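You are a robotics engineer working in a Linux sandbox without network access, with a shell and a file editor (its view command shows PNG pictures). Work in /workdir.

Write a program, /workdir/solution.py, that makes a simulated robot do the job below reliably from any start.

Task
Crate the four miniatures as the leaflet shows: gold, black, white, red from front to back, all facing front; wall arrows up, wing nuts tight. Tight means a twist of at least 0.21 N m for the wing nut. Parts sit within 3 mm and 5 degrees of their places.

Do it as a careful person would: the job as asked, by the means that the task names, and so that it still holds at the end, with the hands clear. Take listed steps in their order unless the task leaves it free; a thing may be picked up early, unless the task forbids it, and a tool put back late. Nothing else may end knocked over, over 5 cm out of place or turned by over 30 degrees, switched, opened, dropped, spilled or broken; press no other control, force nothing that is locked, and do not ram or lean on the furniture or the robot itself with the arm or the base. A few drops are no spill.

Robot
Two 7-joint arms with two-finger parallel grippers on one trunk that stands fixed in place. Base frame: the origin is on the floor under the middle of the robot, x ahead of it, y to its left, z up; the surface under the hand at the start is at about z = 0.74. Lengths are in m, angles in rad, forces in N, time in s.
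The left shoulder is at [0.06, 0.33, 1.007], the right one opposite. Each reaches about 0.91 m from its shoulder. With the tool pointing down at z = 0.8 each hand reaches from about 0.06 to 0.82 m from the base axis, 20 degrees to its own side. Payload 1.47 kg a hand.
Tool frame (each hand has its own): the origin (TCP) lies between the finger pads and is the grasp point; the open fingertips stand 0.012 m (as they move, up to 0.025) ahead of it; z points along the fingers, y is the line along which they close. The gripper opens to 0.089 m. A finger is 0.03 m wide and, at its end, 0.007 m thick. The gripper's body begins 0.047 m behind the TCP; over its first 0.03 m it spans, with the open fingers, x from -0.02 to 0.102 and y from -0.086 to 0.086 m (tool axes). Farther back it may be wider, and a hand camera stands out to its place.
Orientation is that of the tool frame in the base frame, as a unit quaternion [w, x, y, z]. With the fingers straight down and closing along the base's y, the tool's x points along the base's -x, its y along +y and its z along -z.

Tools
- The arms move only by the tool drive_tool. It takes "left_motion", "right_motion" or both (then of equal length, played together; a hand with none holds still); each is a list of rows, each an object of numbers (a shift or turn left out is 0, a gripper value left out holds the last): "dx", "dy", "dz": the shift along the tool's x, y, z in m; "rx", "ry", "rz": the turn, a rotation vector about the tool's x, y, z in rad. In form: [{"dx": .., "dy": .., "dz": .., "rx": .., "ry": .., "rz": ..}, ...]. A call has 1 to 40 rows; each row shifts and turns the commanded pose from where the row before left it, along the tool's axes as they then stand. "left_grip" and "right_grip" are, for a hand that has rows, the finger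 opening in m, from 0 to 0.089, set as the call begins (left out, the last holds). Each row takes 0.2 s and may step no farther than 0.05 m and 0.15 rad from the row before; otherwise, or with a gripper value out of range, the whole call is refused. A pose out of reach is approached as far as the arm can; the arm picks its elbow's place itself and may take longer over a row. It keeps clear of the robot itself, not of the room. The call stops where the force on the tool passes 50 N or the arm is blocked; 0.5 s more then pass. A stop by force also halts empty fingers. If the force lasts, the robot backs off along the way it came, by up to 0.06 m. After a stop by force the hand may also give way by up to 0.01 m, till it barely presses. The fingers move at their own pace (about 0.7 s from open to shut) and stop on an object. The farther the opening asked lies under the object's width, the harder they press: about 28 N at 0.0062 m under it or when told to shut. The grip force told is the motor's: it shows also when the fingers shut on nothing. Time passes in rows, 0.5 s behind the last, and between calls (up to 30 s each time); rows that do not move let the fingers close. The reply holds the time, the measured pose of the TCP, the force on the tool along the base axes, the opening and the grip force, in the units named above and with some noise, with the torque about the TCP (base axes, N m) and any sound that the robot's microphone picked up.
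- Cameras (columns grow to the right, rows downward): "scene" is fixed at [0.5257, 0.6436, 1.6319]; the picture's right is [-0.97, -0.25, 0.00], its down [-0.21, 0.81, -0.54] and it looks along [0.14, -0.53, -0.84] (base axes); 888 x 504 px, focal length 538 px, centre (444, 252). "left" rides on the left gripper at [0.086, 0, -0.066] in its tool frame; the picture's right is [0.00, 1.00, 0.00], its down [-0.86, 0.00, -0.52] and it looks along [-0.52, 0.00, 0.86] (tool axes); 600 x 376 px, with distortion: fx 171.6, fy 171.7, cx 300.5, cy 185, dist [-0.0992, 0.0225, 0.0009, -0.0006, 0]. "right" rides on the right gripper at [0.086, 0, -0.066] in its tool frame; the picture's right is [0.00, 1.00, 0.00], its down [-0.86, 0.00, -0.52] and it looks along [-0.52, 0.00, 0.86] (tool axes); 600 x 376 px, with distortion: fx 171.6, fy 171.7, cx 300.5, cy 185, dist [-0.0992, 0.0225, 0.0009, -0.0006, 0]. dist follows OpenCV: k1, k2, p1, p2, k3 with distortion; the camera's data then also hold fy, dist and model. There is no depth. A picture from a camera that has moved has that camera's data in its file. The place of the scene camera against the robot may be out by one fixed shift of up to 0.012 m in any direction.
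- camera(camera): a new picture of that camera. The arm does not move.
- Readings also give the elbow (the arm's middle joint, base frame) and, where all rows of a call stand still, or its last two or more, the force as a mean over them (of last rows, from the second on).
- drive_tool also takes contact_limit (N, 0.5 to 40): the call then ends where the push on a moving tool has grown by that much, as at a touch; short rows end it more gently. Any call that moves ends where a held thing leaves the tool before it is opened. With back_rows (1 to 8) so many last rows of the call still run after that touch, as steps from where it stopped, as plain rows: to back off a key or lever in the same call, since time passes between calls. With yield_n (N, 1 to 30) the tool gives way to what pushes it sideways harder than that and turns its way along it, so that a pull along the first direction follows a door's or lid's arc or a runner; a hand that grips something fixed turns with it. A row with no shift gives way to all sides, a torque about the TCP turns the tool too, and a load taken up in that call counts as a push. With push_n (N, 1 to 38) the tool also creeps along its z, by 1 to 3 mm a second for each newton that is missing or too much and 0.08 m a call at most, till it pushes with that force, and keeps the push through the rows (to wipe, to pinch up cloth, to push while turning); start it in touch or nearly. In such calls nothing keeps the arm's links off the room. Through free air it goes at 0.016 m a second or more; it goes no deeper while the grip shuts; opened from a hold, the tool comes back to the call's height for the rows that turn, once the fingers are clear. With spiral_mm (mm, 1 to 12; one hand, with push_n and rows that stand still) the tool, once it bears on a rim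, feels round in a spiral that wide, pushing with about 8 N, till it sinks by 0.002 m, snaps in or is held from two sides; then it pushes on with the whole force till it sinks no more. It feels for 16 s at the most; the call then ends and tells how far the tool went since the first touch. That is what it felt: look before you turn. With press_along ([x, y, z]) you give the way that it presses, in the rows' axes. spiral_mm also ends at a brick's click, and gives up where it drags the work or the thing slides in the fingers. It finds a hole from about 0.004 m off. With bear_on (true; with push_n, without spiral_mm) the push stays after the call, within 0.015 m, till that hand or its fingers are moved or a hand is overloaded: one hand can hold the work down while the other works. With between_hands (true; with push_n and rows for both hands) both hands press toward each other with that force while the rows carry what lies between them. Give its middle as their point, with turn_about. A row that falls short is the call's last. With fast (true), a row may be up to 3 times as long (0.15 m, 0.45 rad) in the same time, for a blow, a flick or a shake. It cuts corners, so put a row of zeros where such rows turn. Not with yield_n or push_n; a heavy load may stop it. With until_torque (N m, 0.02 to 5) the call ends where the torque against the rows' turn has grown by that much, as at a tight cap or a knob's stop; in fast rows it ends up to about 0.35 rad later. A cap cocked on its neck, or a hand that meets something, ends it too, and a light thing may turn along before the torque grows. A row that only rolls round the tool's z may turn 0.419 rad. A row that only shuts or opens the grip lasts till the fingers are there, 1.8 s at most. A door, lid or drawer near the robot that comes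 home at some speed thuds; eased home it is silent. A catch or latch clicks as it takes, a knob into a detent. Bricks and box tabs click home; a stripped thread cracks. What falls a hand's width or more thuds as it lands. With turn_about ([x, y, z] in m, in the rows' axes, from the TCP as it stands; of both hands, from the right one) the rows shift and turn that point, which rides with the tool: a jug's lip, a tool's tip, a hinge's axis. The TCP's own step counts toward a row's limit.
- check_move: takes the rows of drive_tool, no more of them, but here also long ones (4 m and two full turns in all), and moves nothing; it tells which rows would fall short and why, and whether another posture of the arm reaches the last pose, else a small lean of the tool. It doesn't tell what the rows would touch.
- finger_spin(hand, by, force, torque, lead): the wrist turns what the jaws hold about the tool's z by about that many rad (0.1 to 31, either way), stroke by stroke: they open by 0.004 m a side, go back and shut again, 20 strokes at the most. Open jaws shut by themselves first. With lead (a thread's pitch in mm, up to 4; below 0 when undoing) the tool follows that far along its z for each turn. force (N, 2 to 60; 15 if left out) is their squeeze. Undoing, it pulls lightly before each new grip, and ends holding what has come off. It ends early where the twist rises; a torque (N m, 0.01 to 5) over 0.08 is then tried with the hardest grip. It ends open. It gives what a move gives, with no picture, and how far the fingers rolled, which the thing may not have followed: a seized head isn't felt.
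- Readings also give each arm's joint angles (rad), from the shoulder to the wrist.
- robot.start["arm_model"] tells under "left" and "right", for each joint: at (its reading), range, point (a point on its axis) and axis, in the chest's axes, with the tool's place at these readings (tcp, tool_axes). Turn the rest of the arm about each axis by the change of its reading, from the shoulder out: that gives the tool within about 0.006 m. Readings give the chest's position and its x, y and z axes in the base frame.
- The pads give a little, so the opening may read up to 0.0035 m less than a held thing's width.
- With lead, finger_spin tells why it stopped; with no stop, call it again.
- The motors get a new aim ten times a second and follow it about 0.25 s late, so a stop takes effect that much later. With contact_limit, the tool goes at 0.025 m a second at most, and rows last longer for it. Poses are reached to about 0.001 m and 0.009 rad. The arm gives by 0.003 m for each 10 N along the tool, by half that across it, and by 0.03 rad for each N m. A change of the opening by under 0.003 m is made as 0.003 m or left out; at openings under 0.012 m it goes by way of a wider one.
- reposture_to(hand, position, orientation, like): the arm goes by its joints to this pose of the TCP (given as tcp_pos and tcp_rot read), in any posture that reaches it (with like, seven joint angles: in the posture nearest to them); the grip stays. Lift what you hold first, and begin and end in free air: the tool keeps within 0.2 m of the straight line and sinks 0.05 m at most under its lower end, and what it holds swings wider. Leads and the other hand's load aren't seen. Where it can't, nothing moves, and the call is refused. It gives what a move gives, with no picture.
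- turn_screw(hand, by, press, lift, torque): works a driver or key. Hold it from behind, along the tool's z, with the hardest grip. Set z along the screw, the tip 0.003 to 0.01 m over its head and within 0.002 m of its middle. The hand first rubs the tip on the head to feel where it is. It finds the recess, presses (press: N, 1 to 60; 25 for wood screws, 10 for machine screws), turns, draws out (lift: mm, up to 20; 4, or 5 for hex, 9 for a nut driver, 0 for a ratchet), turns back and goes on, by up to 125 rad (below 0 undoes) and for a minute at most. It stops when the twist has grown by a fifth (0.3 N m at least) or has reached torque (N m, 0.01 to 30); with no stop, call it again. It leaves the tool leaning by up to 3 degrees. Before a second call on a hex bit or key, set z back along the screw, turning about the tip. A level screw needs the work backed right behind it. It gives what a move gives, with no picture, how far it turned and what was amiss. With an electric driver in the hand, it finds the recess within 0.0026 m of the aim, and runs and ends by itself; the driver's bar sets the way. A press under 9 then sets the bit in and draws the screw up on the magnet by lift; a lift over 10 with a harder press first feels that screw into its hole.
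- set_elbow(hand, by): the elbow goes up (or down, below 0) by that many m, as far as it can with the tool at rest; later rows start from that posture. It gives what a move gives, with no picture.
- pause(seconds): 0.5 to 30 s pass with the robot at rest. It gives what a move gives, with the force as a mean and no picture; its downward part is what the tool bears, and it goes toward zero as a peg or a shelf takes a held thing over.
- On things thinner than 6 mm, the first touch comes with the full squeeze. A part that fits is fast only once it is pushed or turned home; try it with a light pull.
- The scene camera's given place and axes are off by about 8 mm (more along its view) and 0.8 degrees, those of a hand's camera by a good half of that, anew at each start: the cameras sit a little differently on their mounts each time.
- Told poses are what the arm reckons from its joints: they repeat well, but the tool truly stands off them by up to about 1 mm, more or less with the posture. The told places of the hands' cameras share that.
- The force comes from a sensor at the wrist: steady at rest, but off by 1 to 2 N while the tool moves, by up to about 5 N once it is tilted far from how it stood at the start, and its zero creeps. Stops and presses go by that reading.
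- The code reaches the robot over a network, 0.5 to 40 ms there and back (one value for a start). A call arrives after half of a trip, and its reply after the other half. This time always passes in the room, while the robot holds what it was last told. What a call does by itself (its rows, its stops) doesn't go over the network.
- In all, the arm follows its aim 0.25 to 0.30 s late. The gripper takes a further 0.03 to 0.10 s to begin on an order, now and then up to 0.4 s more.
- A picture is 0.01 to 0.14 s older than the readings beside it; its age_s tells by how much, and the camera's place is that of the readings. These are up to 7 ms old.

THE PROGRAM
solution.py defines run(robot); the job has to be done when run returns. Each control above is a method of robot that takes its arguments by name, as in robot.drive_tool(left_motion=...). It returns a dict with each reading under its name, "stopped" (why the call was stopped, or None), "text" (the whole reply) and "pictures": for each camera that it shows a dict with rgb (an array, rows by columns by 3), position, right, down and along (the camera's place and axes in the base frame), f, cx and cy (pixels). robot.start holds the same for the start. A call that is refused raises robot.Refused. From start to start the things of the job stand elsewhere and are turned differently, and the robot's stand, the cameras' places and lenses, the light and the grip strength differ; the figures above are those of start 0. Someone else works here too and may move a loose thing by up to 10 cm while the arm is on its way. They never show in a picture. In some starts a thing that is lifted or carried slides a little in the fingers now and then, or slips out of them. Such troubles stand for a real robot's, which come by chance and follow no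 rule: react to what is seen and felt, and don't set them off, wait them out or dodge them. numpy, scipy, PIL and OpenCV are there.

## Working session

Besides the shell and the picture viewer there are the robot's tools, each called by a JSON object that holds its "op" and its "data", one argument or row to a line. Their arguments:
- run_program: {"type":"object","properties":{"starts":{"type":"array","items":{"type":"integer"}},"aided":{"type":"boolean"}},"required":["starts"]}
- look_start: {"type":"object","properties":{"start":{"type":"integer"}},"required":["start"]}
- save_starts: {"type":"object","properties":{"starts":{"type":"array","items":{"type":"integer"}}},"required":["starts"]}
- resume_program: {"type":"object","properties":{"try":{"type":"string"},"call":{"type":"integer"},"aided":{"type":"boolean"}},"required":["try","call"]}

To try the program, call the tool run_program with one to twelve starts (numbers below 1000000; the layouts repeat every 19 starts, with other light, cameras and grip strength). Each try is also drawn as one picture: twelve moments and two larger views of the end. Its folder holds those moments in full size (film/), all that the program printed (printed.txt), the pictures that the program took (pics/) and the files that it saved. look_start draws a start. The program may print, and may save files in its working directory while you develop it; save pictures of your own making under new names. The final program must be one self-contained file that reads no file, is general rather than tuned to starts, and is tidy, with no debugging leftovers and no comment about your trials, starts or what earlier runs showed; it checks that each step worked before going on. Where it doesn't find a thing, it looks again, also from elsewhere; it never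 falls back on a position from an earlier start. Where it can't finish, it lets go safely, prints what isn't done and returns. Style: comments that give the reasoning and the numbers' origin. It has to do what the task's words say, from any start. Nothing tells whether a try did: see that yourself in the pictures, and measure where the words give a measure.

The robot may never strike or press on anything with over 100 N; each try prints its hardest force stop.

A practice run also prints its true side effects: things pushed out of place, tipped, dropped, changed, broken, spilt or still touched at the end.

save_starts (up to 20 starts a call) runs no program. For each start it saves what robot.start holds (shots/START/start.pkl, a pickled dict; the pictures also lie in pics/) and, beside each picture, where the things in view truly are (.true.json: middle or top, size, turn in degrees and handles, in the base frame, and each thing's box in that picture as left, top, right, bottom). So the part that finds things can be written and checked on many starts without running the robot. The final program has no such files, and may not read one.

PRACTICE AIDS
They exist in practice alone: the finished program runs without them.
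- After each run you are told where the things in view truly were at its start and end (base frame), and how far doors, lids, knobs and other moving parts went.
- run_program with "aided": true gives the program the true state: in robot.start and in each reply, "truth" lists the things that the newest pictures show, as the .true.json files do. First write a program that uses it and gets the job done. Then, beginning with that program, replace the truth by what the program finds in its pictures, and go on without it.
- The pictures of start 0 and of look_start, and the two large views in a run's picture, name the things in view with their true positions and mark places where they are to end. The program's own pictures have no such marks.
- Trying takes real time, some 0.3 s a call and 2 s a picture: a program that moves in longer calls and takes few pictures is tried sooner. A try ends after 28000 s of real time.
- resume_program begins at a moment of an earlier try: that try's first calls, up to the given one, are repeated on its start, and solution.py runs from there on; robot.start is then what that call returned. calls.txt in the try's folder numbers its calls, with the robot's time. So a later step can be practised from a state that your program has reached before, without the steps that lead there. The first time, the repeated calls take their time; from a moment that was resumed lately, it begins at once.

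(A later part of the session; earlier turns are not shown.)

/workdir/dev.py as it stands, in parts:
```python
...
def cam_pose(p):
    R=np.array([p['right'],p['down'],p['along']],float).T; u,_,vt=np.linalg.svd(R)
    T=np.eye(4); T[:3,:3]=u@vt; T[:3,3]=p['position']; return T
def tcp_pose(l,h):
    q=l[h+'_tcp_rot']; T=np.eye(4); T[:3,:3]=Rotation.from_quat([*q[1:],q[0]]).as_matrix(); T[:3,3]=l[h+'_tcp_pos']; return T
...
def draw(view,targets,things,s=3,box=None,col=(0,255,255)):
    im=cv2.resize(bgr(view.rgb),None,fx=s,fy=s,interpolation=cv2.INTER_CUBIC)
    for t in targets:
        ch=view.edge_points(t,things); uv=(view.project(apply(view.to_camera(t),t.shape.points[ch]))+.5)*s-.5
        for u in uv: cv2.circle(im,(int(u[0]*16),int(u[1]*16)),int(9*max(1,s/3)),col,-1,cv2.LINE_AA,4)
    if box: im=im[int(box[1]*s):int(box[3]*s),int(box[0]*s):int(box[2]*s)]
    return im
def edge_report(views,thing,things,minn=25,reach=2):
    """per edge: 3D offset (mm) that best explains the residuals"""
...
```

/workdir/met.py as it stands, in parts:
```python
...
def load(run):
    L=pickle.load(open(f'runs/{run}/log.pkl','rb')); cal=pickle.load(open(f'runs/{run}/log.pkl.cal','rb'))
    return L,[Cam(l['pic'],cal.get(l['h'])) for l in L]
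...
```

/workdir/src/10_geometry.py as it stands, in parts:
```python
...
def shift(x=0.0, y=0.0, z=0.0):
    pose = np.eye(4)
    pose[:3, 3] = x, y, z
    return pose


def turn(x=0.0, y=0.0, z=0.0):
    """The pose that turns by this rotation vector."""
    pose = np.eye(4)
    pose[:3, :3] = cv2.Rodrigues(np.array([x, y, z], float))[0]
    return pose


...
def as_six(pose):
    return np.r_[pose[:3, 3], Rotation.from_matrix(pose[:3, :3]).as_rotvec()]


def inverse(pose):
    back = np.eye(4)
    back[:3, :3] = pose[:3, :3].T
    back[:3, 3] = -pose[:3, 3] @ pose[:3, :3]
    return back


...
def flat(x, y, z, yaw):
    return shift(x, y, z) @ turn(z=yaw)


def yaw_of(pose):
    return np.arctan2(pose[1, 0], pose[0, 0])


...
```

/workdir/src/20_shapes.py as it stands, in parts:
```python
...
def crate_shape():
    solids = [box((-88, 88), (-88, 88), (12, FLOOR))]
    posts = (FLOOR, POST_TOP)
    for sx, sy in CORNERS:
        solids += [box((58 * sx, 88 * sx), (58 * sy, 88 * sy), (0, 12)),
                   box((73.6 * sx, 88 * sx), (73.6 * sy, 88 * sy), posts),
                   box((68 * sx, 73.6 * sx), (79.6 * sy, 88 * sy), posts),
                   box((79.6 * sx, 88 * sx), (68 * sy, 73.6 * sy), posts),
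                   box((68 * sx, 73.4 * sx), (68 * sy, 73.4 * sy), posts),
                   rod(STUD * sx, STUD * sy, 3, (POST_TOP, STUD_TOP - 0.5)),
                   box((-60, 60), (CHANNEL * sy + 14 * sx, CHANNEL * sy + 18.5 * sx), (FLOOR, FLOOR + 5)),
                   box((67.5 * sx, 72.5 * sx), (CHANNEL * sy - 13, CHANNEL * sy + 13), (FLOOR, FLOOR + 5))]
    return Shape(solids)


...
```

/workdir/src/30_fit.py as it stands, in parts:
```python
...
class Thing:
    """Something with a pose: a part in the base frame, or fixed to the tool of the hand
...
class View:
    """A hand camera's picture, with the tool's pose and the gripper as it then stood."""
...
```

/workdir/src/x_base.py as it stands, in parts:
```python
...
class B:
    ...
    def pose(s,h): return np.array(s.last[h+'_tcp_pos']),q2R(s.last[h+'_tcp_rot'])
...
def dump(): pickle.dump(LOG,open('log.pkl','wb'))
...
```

```bash
cd /workdir; cat > t1.py <<'EOF'
from dev import *
L=pickle.load(open('runs/004_start3/log.pkl','rb'))
for i,e in enumerate(L):
    T=tcp_pose(e['last'],e['h']); C=cam_pose(e['pic'])
    print(i,e['tag'],e['h'],T[:3,3]*1000,np.degrees(yaw_of(T)).round(),as_six(inverse(T)@C)*1000,e['pic']['age_s'])
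print(json.dumps(L[0]['truth'])[:3000])
EOF
python t1.py; cat util.py
```

```text
0 crate left [497.3 -15.  959.8] 90.0 [  86.1    -0.17  -66.4  -428.19 -423.49 1527.76] 0.053
1 crate left [496.8 -84.9 940. ] 90.0 [  85.9    -0.25  -66.5  -427.44 -423.14 1528.01] 0.033
2 crate left [497.   25.1 950.5] 90.0 [  85.79   -0.27  -66.11 -427.95 -424.75 1526.72] 0.037
3 crate left [497.4 -15.1 960.5] 45.0 [  85.91    0.38  -66.09 -425.84 -424.48 1528.95] 0.021
4 crate left [446.6 -64.3 939.6] 45.0 [  86.32    0.37  -66.04 -426.65 -425.28 1526.97] 0.025
5 crate left [525.5  14.  949.6] 46.0 [  86.18    0.14  -66.33 -426.32 -425.14 1528.26] 0.039
6 crate left [496.9 -15.1 960.2] -0.0 [  86.57    0.42  -65.95 -426.07 -425.48 1526.28] 0.05
7 crate left [427.  -14.4 940.1] 0.0 [  86.3     0.48  -66.42 -423.85 -424.25 1529.04] 0.03
8 crate left [537.1 -15.1 950.3] 0.0 [  86.46    0.4   -66.4  -424.82 -425.03 1528.83] 0.034
9 crate left [496.8 -14.6 960.1] -45.0 [  86.83    0.38  -66.3  -425.5  -425.42 1527.97] 0.035
10 crate left [447.8  34.4 939.9] -45.0 [  86.48    0.33  -66.3  -424.56 -425.28 1528.33] 0.039
11 crate left [524.9 -43.3 949.9] -45.0 [  86.75    0.31  -66.25 -424.34 -425.97 1527.76] 0.052
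12 crate left [496.9 -14.9 960.4] -90.0 [  86.91    0.3   -66.05 -424.71 -426.19 1527.81] 0.03
13 crate left [496.8  55.  939.8] -90.0 [  86.58    0.14  -66.13 -425.29 -427.86 1527.29] 0.044
14 crate left [496.5 -55.2 949.3] -90.0 [  86.86   -0.24  -66.02 -427.55 -426.01 1528.34] 0.047
15 crate left [497.1 -15.3 960. ] -135.0 [  86.87   -0.4   -66.03 -426.57 -426.54 1527.58] 0.038
16 crate left [546.2  34.9 939.7] -135.0 [  86.74   -0.36  -66.33 -426.43 -425.5  1527.35] 0.042
17 crate left [468.5 -43.9 950.8] -135.0 [  86.69   -0.49  -66.08 -426.5  -426.84 1528.1 ] 0.022
18 crate left [496.5 -15.3 960.4] 180.0 [  86.5    -0.04  -66.1  -426.77 -427.66 1527.64] 0.033
19 crate left [567.5 -14.3 939.4] -180.0 [  86.63   -0.77  -66.13 -427.29 -426.71 1527.28] 0.037
20 crate left [456.8 -15.5 950.3] -180.0 [  86.6    -0.46  -66.15 -427.35 -426.59 1526.98] 0.051
21 racks left [419.6 250.3 930.1] -170.0 [  86.38   -0.6   -66.3  -426.66 -425.96 1527.79] 0.032
22 racks left [400.3 249.9 919.7] -90.0 [  87.11    0.12  -66.12 -426.93 -426.9  1527.68] 0.049
23 racks left [400.2 249.9 919.8] 0.0 [  86.2     0.45  -66.2  -424.32 -426.39 1529.2 ] 0.027
24 racks left [419.8 250.3 919.7] 90.0 [  86.01   -0.08  -66.22 -426.15 -425.22 1528.38] 0.038
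25 racks left [279.5 250.1 919.4] 0.0 [  86.63    0.4   -66.33 -425.01 -425.69 1527.51] 0.052
26 crate right [497.1 -14.9 960.2] -90.0 [  86.49   -0.16  -65.66 -424.81 -424.64 1527.99] 0.023
27 crate right [496.2  55.1 939.4] -90.0 [  86.62   -0.15  -65.55 -424.1  -426.53 1526.94] 0.027
28 crate right [497.7 -55.2 950.9] -90.0 [  86.68   -0.21  -65.75 -424.88 -426.87 1527.83] 0.041
29 crate right [496.8 -15.1 959.6] -45.0 [  86.83    0.11  -65.79 -423.86 -424.82 1527.54] 0.025
30 crate right [447.3  34.9 940.3] -45.0 [  86.72    0.27  -65.27 -427.11 -426.79 1527.9 ] 0.029
31 crate right [525.8 -43.7 950.1] -45.0 [  86.41    0.53  -65.95 -423.69 -425.54 1529.05] 0.043
32 crate right [496.9 -15.1 960.2] 0.0 [  86.43    0.14  -65.83 -424.53 -424.88 1528.55] 0.03
33 crate right [426.7 -14.8 939.6] -0.0 [  86.5     0.2   -65.5  -425.33 -424.14 1527.59] 0.044
34 crate right [537.5 -14.9 950.4] 0.0 [  86.69    0.55  -65.71 -424.95 -425.81 1528.44] 0.048
35 crate right [496.5 -14.7 960.4] 45.0 [  86.49    0.41  -65.62 -426.12 -423.44 1527.89] 0.049
36 crate right [447.9 -65.4 940. ] 45.0 [  86.4     0.45  -65.59 -426.05 -425.11 1528.61] 0.036
37 crate right [525.8  13.6 950.1] 45.0 [  86.03    0.11  -65.95 -426.45 -425.04 1526.6 ] 0.05
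38 crate right [497.3 -15.4 960.5] 90.0 [  86.31   -0.16  -65.52 -427.03 -424.97 1527.82] 0.05
39 crate right [496.2 -85.  939.4] 90.0 [  86.31    0.24  -65.82 -426.26 -425.84 1529.76] 0.031
40 crate right [498.1  26.1 950.3] 90.0 [  86.      0.14  -65.75 -425.45 -424.82 1526.62] 0.035
41 crate right [497.1 -14.4 960.3] 135.0 [  86.15   -0.42  -65.66 -427.69 -425.34 1529.03] 0.049
42 crate right [546.6 -65.6 939.8] 135.0 [  86.35   -0.37  -66.01 -427.73 -424.68 1527.86] 0.052
43 crate right [467.8  13.7 949.6] 135.0 [  86.02   -0.05  -65.97 -427.75 -426.47 1527.66] 0.033
44 crate right [497.4 -14.3 959.9] -180.0 [  86.54   -0.41  -65.85 -425.76 -425.18 1529.21] 0.024
45 crate right [566.5 -16.3 939.7] 180.0 [  86.29   -0.45  -65.68 -426.84 -425.26 1527.21] 0.037
46 crate right [457.1 -14.7 950.1] -180.0 [  86.5     0.01  -65.77 -427.53 -426.93 1528.93] 0.041
47 parts right [ 360.7 -201.7  853.9] 160.0 [  86.22   -0.18  -65.68 -427.56 -426.19 1528.73] 0.039
import cv2, numpy as np
def crop(path, box, s, out):
    im=cv2.imread(path); x0,y0,x1,y1=box
    cv2.imwrite(out, cv2.resize(im[y0:y1,x0:x1],None,fx=s,fy=s,interpolation=cv2.INTER_CUBIC))
def sheet(paths,cols,out,s=1.0,labels=None):
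    ims=[cv2.imread(p) if isinstance(p,str) else p for p in paths]
    h=max(i.shape[0] for i in ims); w=max(i.shape[1] for i in ims)
    rows=(len(ims)+cols-1)//cols
    S=np.zeros((rows*h,cols*w,3),np.uint8)
    for k,i in enumerate(ims):
        r,c=divmod(k,cols); i=i.copy()
        if labels: cv2.putText(i,str(labels[k]),(5,22),0,0.7,(0,255,255),2)
        S[r*h:r*h+i.shape[0],c*w:c*w+i.shape[1]]=i
    cv2.imwrite(out,cv2.resize(S,None,fx=s,fy=s,interpolation=cv2.INTER_AREA if s<1 else cv2.INTER_CUBIC))Traceback (most recent call last):
  File "/workdir/t1.py", line 4, in <module>
    T=tcp_pose(e['last'],e['h']); C=cam_pose(e['pic'])
  File "/workdir/dev.py", line 10, in tcp_pose
    q=l[h+'_tcp_rot']; T=np.eye(4); T[:3,:3]=Rotation.from_quat([*q[1:],q[0]]).as_matrix(); T[:3,3]=l[h+'_tcp_pos']; return T
      ~^^^^^^^^^^^^^^
KeyError: 'scene_tcp_rot'
```

View /workdir/start0/pics/000_scene.png

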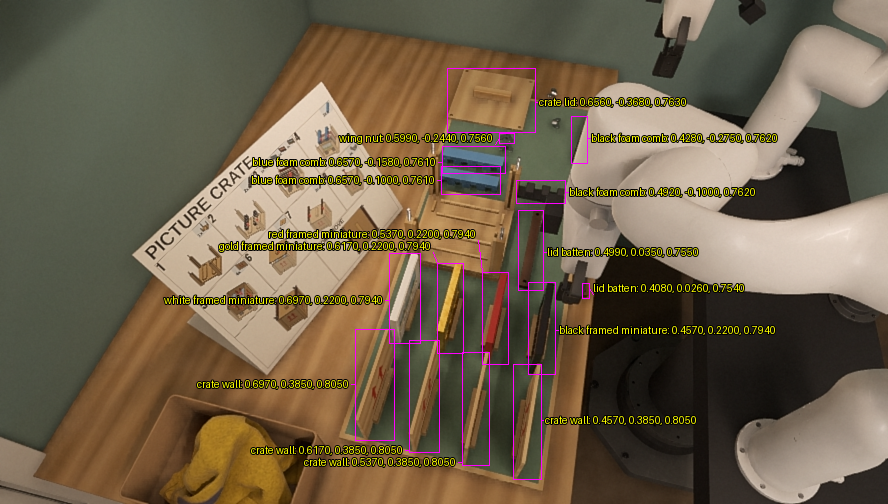

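```bash
cd /workdir; cat > t1.py <<'EOF'
from dev import *
L=pickle.load(open('runs/004_start3/log.pkl','rb'))
NOM=shift(.0864,0,-.066)@turn(-.426,-.4256,1.528)
for h in ('left','right'):
  for mode in ('read','cam'):
    mount=Thing('mount',NOM@shift(0,0,-.005))
    V=[View(e['pic'],h,mount,tcp_pose(e['last'],h) if mode=='read' else cam_pose(e['pic'])@inverse(NOM),e['last'][h+'_grip_width']) for e in L if e['h']==h and e['tag']=='crate']
    crate=Thing('crate',flat(.487,-.015,.749,0)); board=Thing('board',flat(.487,-.015,.749,0))
    t=time.time()
    s=fit(V,[crate],{crate:[.005,.005,.005,.01,.01,.02],mount:[.005]*3+[.01]*3},[crate,board],(8,5,3,2,2))
    print(h,mode,s,time.time()-t,as_six(crate.pose)*1000,as_six(inverse(NOM)@mount.pose)*1000)
    for v in V[::3]:
        c=Thing('crate',crate.pose.copy()); s=fit([v],[c],{c:[.005,.005,.005,.01,.01,.02]},[c,board],(2,2))
        print('   ',np.degrees(yaw_of(v.tool)).round(),as_six(inverse(crate.pose)@c.pose)*1000,s)
  cv2.imwrite('v/a_%s.png'%h,draw(V[3],[crate,board,V[3].gripper],[crate,board],s=3))
EOF
python t1.py
```

```text
left read [(np.float64(0.7512663448355824), 42560)] 3.344299077987671 [484.82 -14.95 749.74   1.12   0.4   -0.08] [ 0.71  0.59 -5.5  -5.77 -0.66  3.28]
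    90.0 [-0.28  0.05 -0.36  0.7   0.28 -1.12] [(np.float64(0.7218369401859307), 2144)]
    45.0 [ 0.22  0.1   0.2   0.22 -1.03  0.35] [(np.float64(0.788977300932456), 1964)]
    -0.0 [ 0.17  0.12 -0.01 -0.28 -0.62  0.39] [(np.float64(0.7480294624799415), 2215)]
    -45.0 [ 0.03  0.15  0.06  0.45 -0.3   0.41] [(np.float64(0.7856379875158108), 1960)]
    -90.0 [ 0.15  0.24  0.19  0.25 -0.54 -0.3 ] [(np.float64(0.7379158568256369), 2141)]
    -135.0 [ 0.29  0.09  0.25  0.93 -0.68  0.41] [(np.float64(0.7681806802695685), 2238)]
    180.0 [-0.03 -0.11 -0.07  0.95 -0.81  0.12] [(np.float64(0.7495342275423943), 2057)]
left cam [(np.float64(0.7537417213451051), 42612)] 3.3303020000457764 [485.09 -15.34 749.33   1.38  -0.68   0.37] [ 0.78  0.35 -4.97 -5.42 -0.95  2.83]
    90.0 [ 0.03  0.13 -0.15  0.7  -0.71 -0.42] [(np.float64(0.7221045727716033), 2148)]
    45.0 [ 0.16 -0.01  0.01  0.58 -1.05 -0.47] [(np.float64(0.7890241363609926), 1964)]
    -0.0 [ 0.07  0.06 -0.25  0.25  0.19  1.85] [(np.float64(0.7484896262911551), 2220)]
    -45.0 [-0.02 -0.07  0.13  0.14 -0.31  0.25] [(np.float64(0.7850652723194388), 1960)]
    -90.0 [-0.03 -0.02 -0.01 -0.73 -1.09 -0.61] [(np.float64(0.7375815121695803), 2146)]
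    -135.0 [ 0.23 -0.03  0.17  0.59 -0.62  0.38] [(np.float64(0.768169763306687), 2238)]
    180.0 [ 0.09 -0.03 -0.02 -0.57 -1.22 -0.26] [(np.float64(0.7492803691185522), 2062)]
right read [(np.float64(0.7495614084887556), 42695)] 3.3506250381469727 [485.04 -15.42 749.53  -0.94   0.55   1.57] [-2.37 -0.93 -6.45 -5.61  9.61 -1.54]
    -90.0 [-0.03 -0.01 -0.01 -0.42 -2.81 -1.05] [(np.float64(0.7308606387914479), 2148)]
    -45.0 [-0.33  0.27 -0.02  0.83  0.32 -0.21] [(np.float64(0.7811395532048844), 1892)]
    0.0 [ 0.23 -0.12  0.29  0.04  0.1   0.96] [(np.float64(0.7488503878924271), 2270)]
    45.0 [-0.26  0.03 -0.05 -0.35 -0.22 -1.25] [(np.float64(0.8036720637455309), 1940)]
    90.0 [ 0.25 -0.13 -0.2  -0.17 -0.92 -0.84] [(np.float64(0.7141579064140207), 2146)]
    135.0 [-0.17  0.09 -0.12 -0.22  1.25  2.08] [(np.float64(0.7588499116116431), 2186)]
    -180.0 [ 0.4  -0.16 -0.2  -1.25 -2.    0.41] [(np.float64(0.7441973175757679), 2050)]
right cam [(np.float64(0.7535519714263086), 42747)] 3.602638006210327 [485.39 -15.7  748.71  -1.12  -0.87   1.21] [-2.41 -1.06 -5.99 -5.59  9.73 -0.99]
    -90.0 [-0.21 -0.07 -0.11 -1.63 -1.23 -0.96] [(np.float64(0.7310937131940007), 2152)]
    -45.0 [-0.05  0.05 -0.06  0.27  0.01  0.26] [(np.float64(0.781408571218101), 1892)]
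    0.0 [0.18 0.13 0.32 0.15 0.11 0.44] [(np.float64(0.7484834075926664), 2276)]
    45.0 [ 0.24 -0.07 -0.2  -0.44 -0.94 -0.63] [(np.float64(0.80402196856822), 1940)]
    90.0 [ 0.08 -0.14 -0.31 -0.25 -0.88 -0.5 ] [(np.float64(0.7143259999940659), 2146)]
    135.0 [-0.12 -0.07 -0.05  0.75  0.75  1.27] [(np.float64(0.7586418588501661), 2183)]
    -180.0 [-0.11 -0.21 -0.03 -0.27 -0.1  -0.68] [(np.float64(0.7446343915783736), 2058)]
```

View /workdir/v/a_left.png

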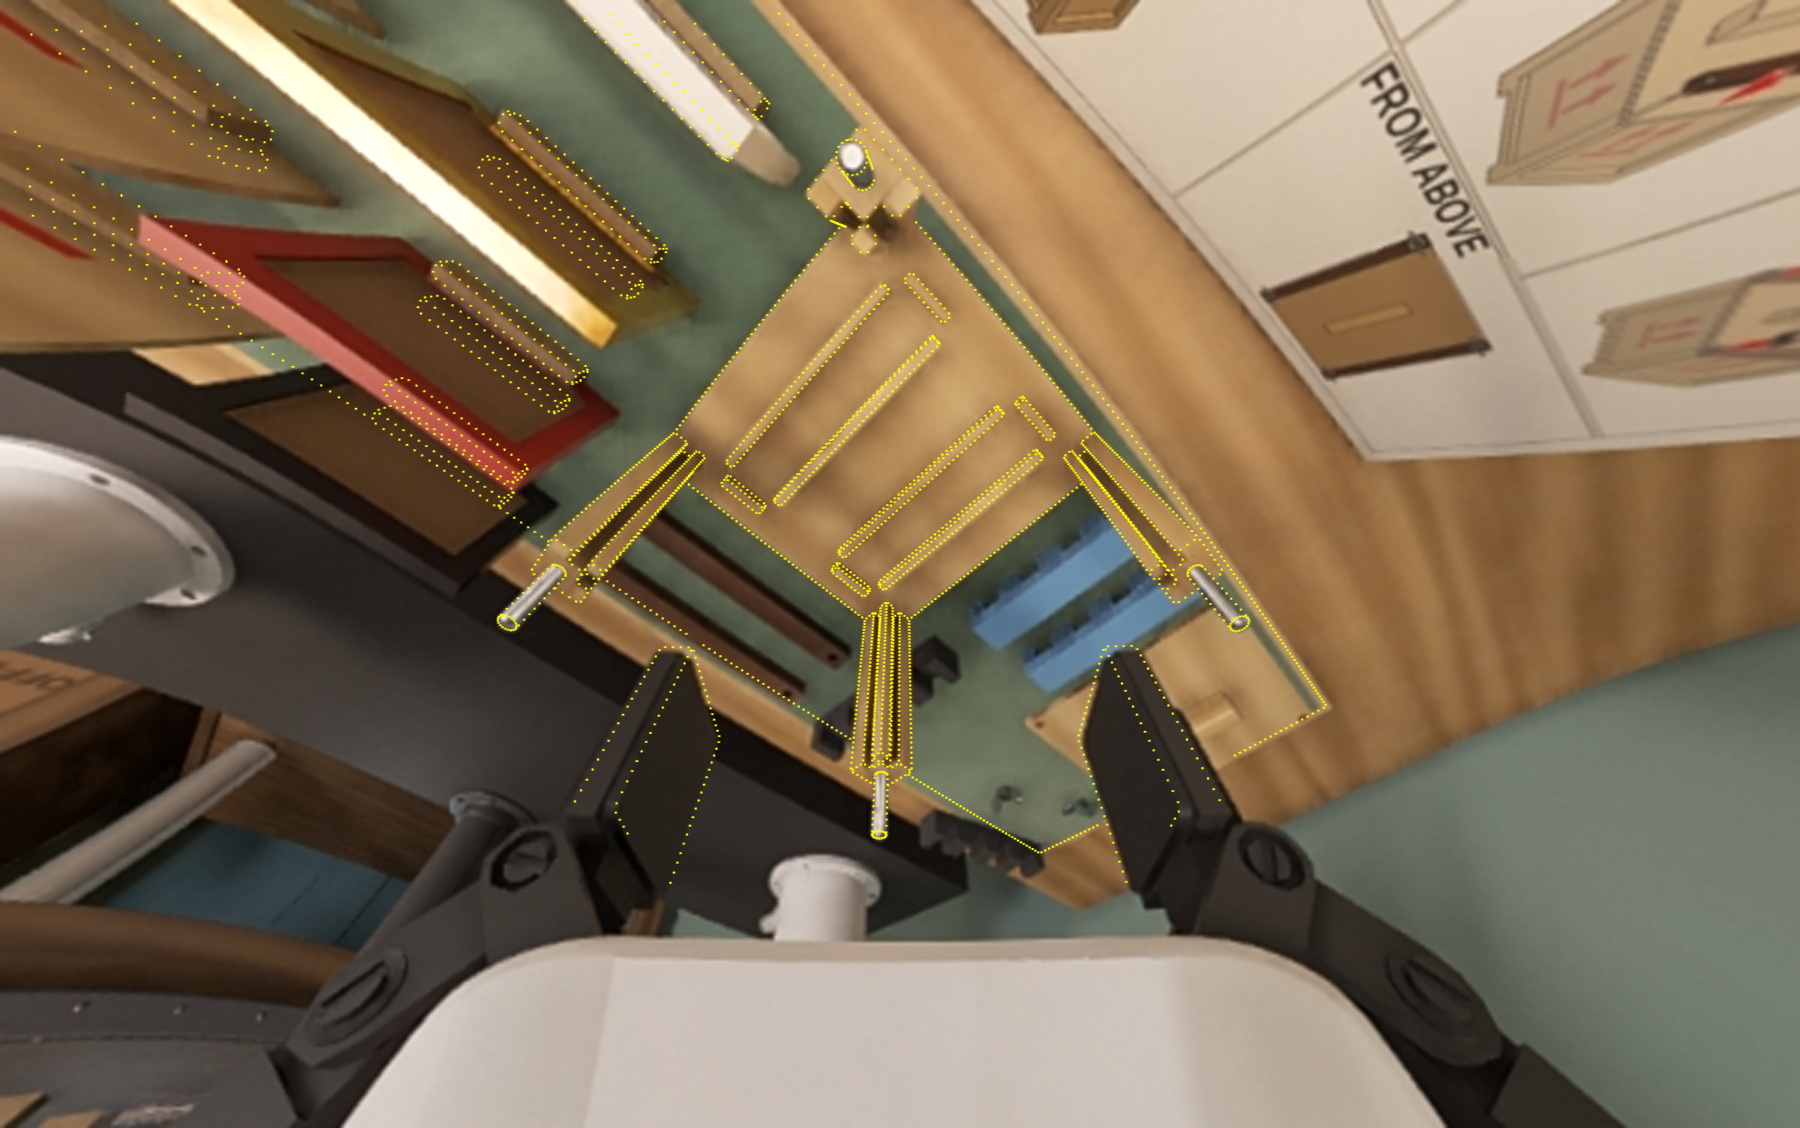

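```bash
cd /workdir; python - <<'EOF'
import pickle
L=pickle.load(open('runs/004_start3/log.pkl','rb'))
for i,e in enumerate(L[45:],45): print(i,e['tag'],e['h'])
for t in L[0]['truth']: print({k:v for k,v in t.items() if k not in('box',)})
EOF
```

```text
45 crate right
46 crate right
47 parts right
48 arm scene
49 parts right
50 arm scene
51 parts right
52 arm scene
53 parts right
54 arm scene
55 parts right
56 arm scene
57 parts right
58 arm scene
59 parts right
60 arm sceneTraceback (most recent call last):
  File "<stdin>", line 4, in <module>
TypeError: 'NoneType' object is not iterable
```

```bash
cd /workdir; cat > t2.py <<'EOF'
from dev import *
L=pickle.load(open('runs/004_start3/log.pkl','rb'))
NOM=shift(.0864,0,-.066)@turn(-.426,-.4256,1.528)
M={h:Thing('mount',NOM@shift(0,0,-.005)) for h in ('left','right')}
V=[View(e['pic'],e['h'],M[e['h']],cam_pose(e['pic'])@inverse(NOM),e['last'][e['h']+'_grip_width']) for e in L if e['h']!='scene']
tags=[e['tag'] for e in L if e['h']!='scene']
VC=[v for v,t in zip(V,tags) if t=='crate']
crate=Thing('crate',flat(.487,-.015,.749,0)); board=Thing('board',flat(.487,-.015,.749,0))
s=fit(VC,[crate],{crate:[.005,.005,.005,.01,.01,.02],M['left']:[.005]*3+[.01]*3,M['right']:[.005]*3+[.01]*3},[crate,board],(8,5,3,2,2))
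print(as_six(crate.pose)*1000)
for p,a,d,sd,n,w in edge_report(VC,crate,[crate,board],150):
    if p[0]>-1 and p[1]>-1: print(p,a,'d',d,'sd',sd,n,round(w,2))
print('gripper')
for p,a,d,sd,n,w in edge_report(VC[:21],None,[],20): print(p,a,'d',d,'sd',sd,n,round(w,2))
tr=json.load(open('shots/3/pics/000_scene.true.json')) if os.path.exists('shots/3/pics/000_scene.true.json') else None
print(os.listdir('shots/3/pics'))
print(tr)
pickle.dump({h:m.pose for h,m in M.items()},open('runs/004_start3/mount.pkl','wb'))
EOF
python t2.py
```

```text
[485.24 -15.52 749.05   0.18  -0.8    0.81]
[88. -0. 22.] [0. 1. 0.] d [ 0.17  0.   -1.27] sd [0.06 1.   0.2 ] 1853 0.82
[-0. 88. 22.] [1. 0. 0.] d [-0.    0.06 -0.49] sd [1.   0.07 0.19] 1842 0.91
[ 0.  21.5 22. ] [-1.  0.  0.] d [ 0.   -0.4   2.52] sd [1.   0.09 0.43] 1080 0.74
[ 0. 26. 22.] [-1.  0.  0.] d [-0.   -0.16  0.17] sd [1.   0.2  0.84] 400 0.71
[ 0. 26. 27.] [-1.  0.  0.] d [ 0.    0.17 -0.59] sd [1.   0.05 0.21] 1680 0.75
[-0.  21.5 27. ] [1. 0. 0.] d [-0.   -0.88  1.09] sd [1.   0.05 0.23] 1680 0.63
[73.6 73.6 78. ] [ 0.  0. -1.] d [ 0.05 -0.29  0.  ] sd [0.12 0.13 1.  ] 432 0.55
[88. 88. 78.] [0. 0. 1.] d [-0.01 -0.41  0.  ] sd [0.12 0.22 1.  ] 219 0.66
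[73.6 79.6 78. ] [ 0.  0. -1.] d [0.12 0.27 0.  ] sd [0.14 0.15 1.  ] 487 0.65
[68.  79.6 78. ] [ 0.  0. -1.] d [ 0.02 -0.22 -0.  ] sd [0.06 0.07 1.  ] 1052 0.81
[68. 88. 78.] [ 0.  0. -1.] d [ 0.1  -0.23  0.  ] sd [0.07 0.07 1.  ] 957 0.73
[88. 68. 78.] [ 0.  0. -1.] d [-0.11  0.13  0.  ] sd [0.06 0.08 1.  ] 1060 0.76
[79.6 68.  78. ] [ 0.  0. -1.] d [-0.23 -0.1  -0.  ] sd [0.06 0.07 1.  ] 1133 0.81
[79.6 73.6 78. ] [ 0.  0. -1.] d [0.89 1.07 0.  ] sd [0.24 0.32 1.  ] 501 0.51
[73.4 68.  78. ] [ 0.  0. -1.] d [0.23 0.11 0.  ] sd [0.06 0.07 1.  ] 1108 0.84
[68. 68. 78.] [ 0.  0. -1.] d [-0.1  -0.08  0.  ] sd [0.06 0.07 1.  ] 1323 0.52
[73.4 73.4 78. ] [0. 0. 1.] d [ 0.12 -0.26  0.  ] sd [0.22 0.16 1.  ] 318 0.43
[68.  73.4 78. ] [ 0.  0. -1.] d [ 0.17  0.35 -0.  ] sd [0.07 0.07 1.  ] 1036 0.8
[ 0.  58.5 22. ] [-1.  0.  0.] d [0.   0.45 0.39] sd [1.   0.16 0.92] 280 0.67
[ 0. 54. 22.] [-1.  0.  0.] d [-0.   -0.82 -0.23] sd [1.   0.13 0.39] 1280 0.49
[ 0. 54. 27.] [-1.  0.  0.] d [0.   0.83 0.48] sd [1.   0.06 0.22] 1680 0.57
[-0.  58.5 27. ] [1. 0. 0.] d [-0.    1.    0.77] sd [1.   0.08 0.28] 1680 0.34
[67.5 40.  22. ] [ 0. -1.  0.] d [-0.25 -0.   -1.26] sd [0.24 1.   0.7 ] 270 0.42
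[72.5 40.  27. ] [0. 1. 0.] d [-0.44 -0.    0.86] sd [0.12 1.   0.48] 378 0.57
[67.5 40.  27. ] [ 0. -1.  0.] d [ 0.6 -0.  -0. ] sd [0.12 1.   0.42] 378 0.68
gripper
[ -0.   -44.35 -25.86] [-1.  0.  0.] d [ 0.   -0.1  -0.11] sd [1.   0.71 0.7 ] 84 0.57
[ 15.   -44.35  -6.86] [ 0.  0. -1.] d [-0.06  0.09 -0.  ] sd [0.85 0.52 1.  ] 399 0.65
[-15.   -44.35  -6.86] [ 0.  0. -1.] d [ 0.09 -0.21 -0.  ] sd [0.92 0.4  1.  ] 378 0.74
[ -0.   -44.35  12.14] [-1.  0.  0.] d [ 0.   -0.41 -0.23] sd [1.   0.48 0.88] 315 0.38
[ 15.   -51.35  -6.86] [0. 0. 1.] d [ 0.21 -0.29  0.  ] sd [0.82 0.58 1.  ] 399 0.35
[ 15.   -47.85  12.14] [ 0. -1.  0.] d [-0.3  -0.   -0.27] sd [0.68 1.   0.75] 84 0.21
[ -0.    44.35 -25.86] [-1.  0.  0.] d [ 0.    0.09 -0.08] sd [1.   0.7  0.71] 63 0.53
[15.   44.35 -6.86] [ 0.  0. -1.] d [ 0.01  0.02 -0.  ] sd [0.86 0.51 1.  ] 399 0.73
[-15.    44.35  -6.86] [ 0.  0. -1.] d [0.13 0.31 0.  ] sd [0.92 0.39 1.  ] 378 0.6
[-0.   44.35 12.14] [-1.  0.  0.] d [ 0.    0.38 -0.2 ] sd [1.   0.47 0.88] 315 0.37
[15.   51.35 -6.86] [0. 0. 1.] d [0.28 0.41 0.  ] sd [0.82 0.57 1.  ] 399 0.27
[15.   47.85 12.14] [0. 1. 0.] d [-0.39  0.   -0.35] sd [0.68 1.   0.75] 84 0.19
['000_scene.png', '000_left.json', '000_left.png', '000_scene.json', '000_scene.true.json', '000_right.true.json', '000_right.png', '000_left.true.json', '000_right.json']
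{'time_s': 0.0, 'things': [{'name': 'gold framed miniature', 'centre': [0.467, 0.17, 0.794], 'size': [0.132, 0.013, 0.09], 'yaw': -90.0, 'tilt': 0, 'foot_top_z': [0.749, 0.839], 'box': [294, 209, 348, 230]}, {'name': 'crate wall', 'centre': [0.547, 0.335, 0.805], 'size': [0.146, 0.005, 0.112], 'yaw': -90.0, 'tilt': 0, 'foot_top_z': [0.749, 0.861]}, {'name': 'black framed miniature', 'centre': [0.307, 0.17, 0.794], 'size': [0.132, 0.013, 0.09], 'yaw': -90.0, 'tilt': 0, 'foot_top_z': [0.749, 0.839], 'box': [261, 306, 351, 323]}, {'name': 'crate wall', 'centre': [0.467, 0.335, 0.805], 'size': [0.146, 0.005, 0.112], 'yaw': -90.0, 'tilt': 0, 'foot_top_z': [0.749, 0.861], 'box': [157, 217, 224, 236]}, {'name': 'white framed miniature', 'centre': [0.547, 0.17, 0.794], 'size': [0.132, 0.013, 0.09], 'yaw': -90.0, 'tilt': 0, 'foot_top_z': [0.749, 0.839]}, {'name': 'crate wall', 'centre': [0.387, 0.335, 0.805], 'size': [0.146, 0.005, 0.112], 'yaw': -90.0, 'tilt': 0, 'foot_top_z': [0.749, 0.861], 'box': [148, 263, 259, 281]}, {'name': 'red framed miniature', 'centre': [0.387, 0.17, 0.794], 'size': [0.132, 0.013, 0.09], 'yaw': -90.0, 'tilt': 0, 'foot_top_z': [0.749, 0.839], 'box': [260, 257, 350, 277]}, {'name': 'crate wall', 'centre': [0.307, 0.335, 0.805], 'size': [0.146, 0.005, 0.112], 'yaw': -90.0, 'tilt': 0, 'foot_top_z': [0.749, 0.861], 'box': [186, 314, 260, 325]}, {'name': 'black foam comb', 'centre': [0.342, -0.15, 0.762], 'size': [0.026, 0.132, 0.026], 'yaw': -90.0, 'tilt': 0, 'foot_top_z': [0.749, 0.775], 'box': [485, 245, 507, 323]}, {'name': 'blue foam comb', 'centre': [0.507, -0.15, 0.761], 'size': [0.026, 0.132, 0.024], 'yaw': -90.0, 'tilt': 0, 'foot_top_z': [0.749, 0.773], 'box': [478, 155, 499, 231]}, {'name': 'lid batten', 'centre': [0.349, -0.015, 0.755], 'size': [0.018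, 0.18, 0.012], 'yaw': 0.0, 'tilt': 0, 'foot_top_z': [0.749, 0.761], 'box': [366, 277, 470, 294]}, {'name': 'black foam comb', 'centre': [0.265, -0.362, 0.762], 'size': [0.026, 0.132, 0.026], 'yaw': -166.0, 'tilt': 0, 'foot_top_z': [0.749, 0.775], 'box': [581, 302, 662, 340]}, {'name': 'blue foam comb', 'centre': [0.507, -0.208, 0.761], 'size': [0.026, 0.132, 0.024], 'yaw': -90.0, 'tilt': 0, 'foot_top_z': [0.749, 0.773], 'box': [510, 153, 532, 229]}, {'name': 'lid batten', 'centre': [0.297, -0.015, 0.755], 'size': [0.018, 0.18, 0.012], 'yaw': 0.0, 'tilt': 0, 'foot_top_z': [0.749, 0.761], 'box': [367, 307, 472, 324]}, {'name': 'crate lid', 'centre': [0.487, -0.345, 0.763], 'size': [0.178, 0.178, 0.028], 'yaw': -90.0, 'tilt': 0, 'foot_top_z': [0.749, 0.777], 'box': [543, 149, 652, 250]}, {'name': 'wing nut', 'centre': [0.431, -0.471, 0.747], 'size': [0.032, 0.014, 0.018], 'yaw': -83.0, 'tilt': 90, 'foot_top_z': [0.74, 0.754], 'box': [659, 220, 676, 232]}]}
```

```bash
cd /workdir; sed -i 's/(CHANNEL \* sy + 14 \* sx, CHANNEL \* sy + 18.5 \* sx)/(CHANNEL * sy + 14.4 * sx, CHANNEL * sy + 19.4 * sx)/' src/20_shapes.py; cat > t3.py <<'EOF'
from dev import *
L=pickle.load(open('runs/004_start3/log.pkl','rb'))
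NOM=shift(.0864,0,-.066)@turn(-.426,-.4256,1.528)
MP=pickle.load(open('runs/004_start3/mount.pkl','rb'))
M={h:Thing('mount',MP[h]) for h in ('left','right')}
V=[View(e['pic'],e['h'],M[e['h']],cam_pose(e['pic'])@inverse(NOM),e['last'][e['h']+'_grip_width']) for e in L if e['h']!='scene']
tags=[e['tag'] for e in L if e['h']!='scene']
tr=json.load(open('shots/3/pics/000_scene.true.json'))['things']
def kind(n): return {'framed':'miniature','black foam':'black comb','blue foam':'blue comb','wall':'wall','batten':'batten','crate lid':'lid','nut':'nut'}[[k for k in ('framed','black foam','blue foam','wall','batten','crate lid','nut') if k in n][0]]
things=[]
for t in tr:
    k=kind(t['name'])
    if k=='nut': continue
    yaw=np.radians(t['yaw'])+(np.pi/2 if t['size'][1]>t['size'][0] or k=='lid' else 0)
    th=Thing(k,flat(*t['centre'][:2],t['foot_top_z'][0],yaw)); th.name=t['name']; th.true=th.pose.copy(); things.append(th)
crate=Thing('crate',flat(.4852,-.0155,.749,0)); board=Thing('board',flat(.487,-.015,.749,0))
things+=[crate,board]
crate.name='crate';board.name='board';crate.true=crate.pose.copy();board.true=board.pose.copy()
for th in things:
    out=[]
    for h in ('left','right'):
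        th.pose=th.true.copy()
        s=fit([v for v in V if v.hand==h][::2],[th],{th:[.003,.003,.003,.02,.02,.02]},things,(4,3,2))
        out.append('%s %s %.2f %d'%((th.pose[:3,3]-th.true[:3,3])*1000,as_six(inverse(th.true)@th.pose)[3:]/DEG,*s[0]))
    print('%-24s'%th.name,th.true[:2,3]*1000,*out,sep=' | ')
pickle.dump([(t.name,t.kind,t.pose) for t in things],open('runs/004_start3/things.pkl','wb'))
EOF
python t3.py
```

```text
gold framed miniature    | [467. 170.] | [-0.36  1.24 -0.75] [-0.51  0.47  0.4 ] 0.61 3007 | [ 0.75  0.28 -0.96] [0.   0.22 0.09] 0.63 2326
crate wall               | [547. 335.] | [0.13 0.03 0.21] [0.19 0.11 0.03] 0.81 1200 | [ 0.18 -0.36 -1.01] [ 0.06 -0.17 -0.04] 0.78 847
black framed miniature   | [307. 170.] | [ 1.03 -1.11 -0.91] [ 1.06 -0.41  0.19] 0.69 2080 | [ 1.51 -1.73 -1.28] [ 1.07 -0.5   0.4 ] 0.73 1339
crate wall               | [467. 335.] | [ 0.12 -0.1   0.16] [0.13 0.18 0.02] 0.81 1230 | [ 0.12 -0.07 -0.91] [0.05 0.06 0.07] 0.78 724
white framed miniature   | [547. 170.] | [ 0.96 -0.08  0.16] [ 0.63  0.2  -0.08] 0.65 2754 | [-1.15 -2.07 -0.58] [-0.95 -0.57 -0.15] 0.65 2257
crate wall               | [387. 335.] | [-0.31 -0.42 -0.13] [-0.15  0.1   0.07] 0.81 1183 | [-0.21 -0.17 -0.9 ] [-0.16  0.06  0.06] 0.81 642
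red framed miniature     | [387. 170.] | [ 0.7  -1.06  0.47] [ 0.26 -0.14 -0.1 ] 0.71 2615 | [-0.23 -1.03 -0.24] [-0.35 -0.09  0.01] 0.71 1746
crate wall               | [307. 335.] | [-0.37 -0.07 -0.54] [-0.09  0.12  0.07] 0.89 849 | [-0.64  0.07 -1.2 ] [-0.29  0.08  0.04] 0.85 484
black foam comb          | [ 342. -150.] | [ 0.21 -0.55 -0.13] [-0.17 -0.17  0.04] 0.77 2570 | [ 0.15 -1.    0.22] [-0.6  -0.06 -0.05] 0.77 3598
blue foam comb           | [ 507. -150.] | [ 0.29 -0.94 -0.17] [-1.42 -0.12  0.05] 0.85 1844 | [ 0.44 -1.53 -0.43] [-1.18 -0.43  0.17] 0.81 1963
lid batten               | [349. -15.] | [-0.09 -0.42 -1.07] [-0.8  -0.09  0.08] 0.89 1596 | [-0.01 -0.83 -0.93] [0.07 0.72 0.32] 0.88 1575
black foam comb          | [ 265. -362.] | [-0.27 -1.64 -1.  ] [-0.12 -0.01 -0.22] 0.73 1223 | [ 0.57 -0.62  1.03] [-0.52 -0.01 -0.44] 0.73 2410
blue foam comb           | [ 507. -208.] | [ 0.37 -0.76 -0.11] [-0.93 -0.16  0.03] 0.82 1736 | [ 0.42 -0.79  0.72] [-0.81 -0.11  0.01] 0.79 2618
lid batten               | [297. -15.] | [-0.27 -0.53 -0.88] [-0.26 -0.17 -0.01] 0.87 1609 | [ 0.1  -0.9  -0.62] [0.18 0.6  0.2 ] 0.87 1681
crate lid                | [ 487. -345.] | [ 0.27 -0.86  0.74] [-0.31 -0.02  0.01] 0.72 3176 | [ 0.41 -0.39  2.26] [-0.39 -0.18  0.09] 0.70 4326
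crate                    | [485.2 -15.5] | [-0.1   0.34  0.05] [ 0.14 -0.04  0.06] 0.76 24683 | [ 0.19 -0.12  0.17] [-0.03 -0.06  0.04] 0.75 24473
board                    | [487. -15.] | [ 1.6  -0.23  1.46] [ 0.33 -0.31  0.28] 0.69 6529 | [ 2.04 -0.83  1.26] [ 0.26 -0.08  0.28] 0.68 5308
```

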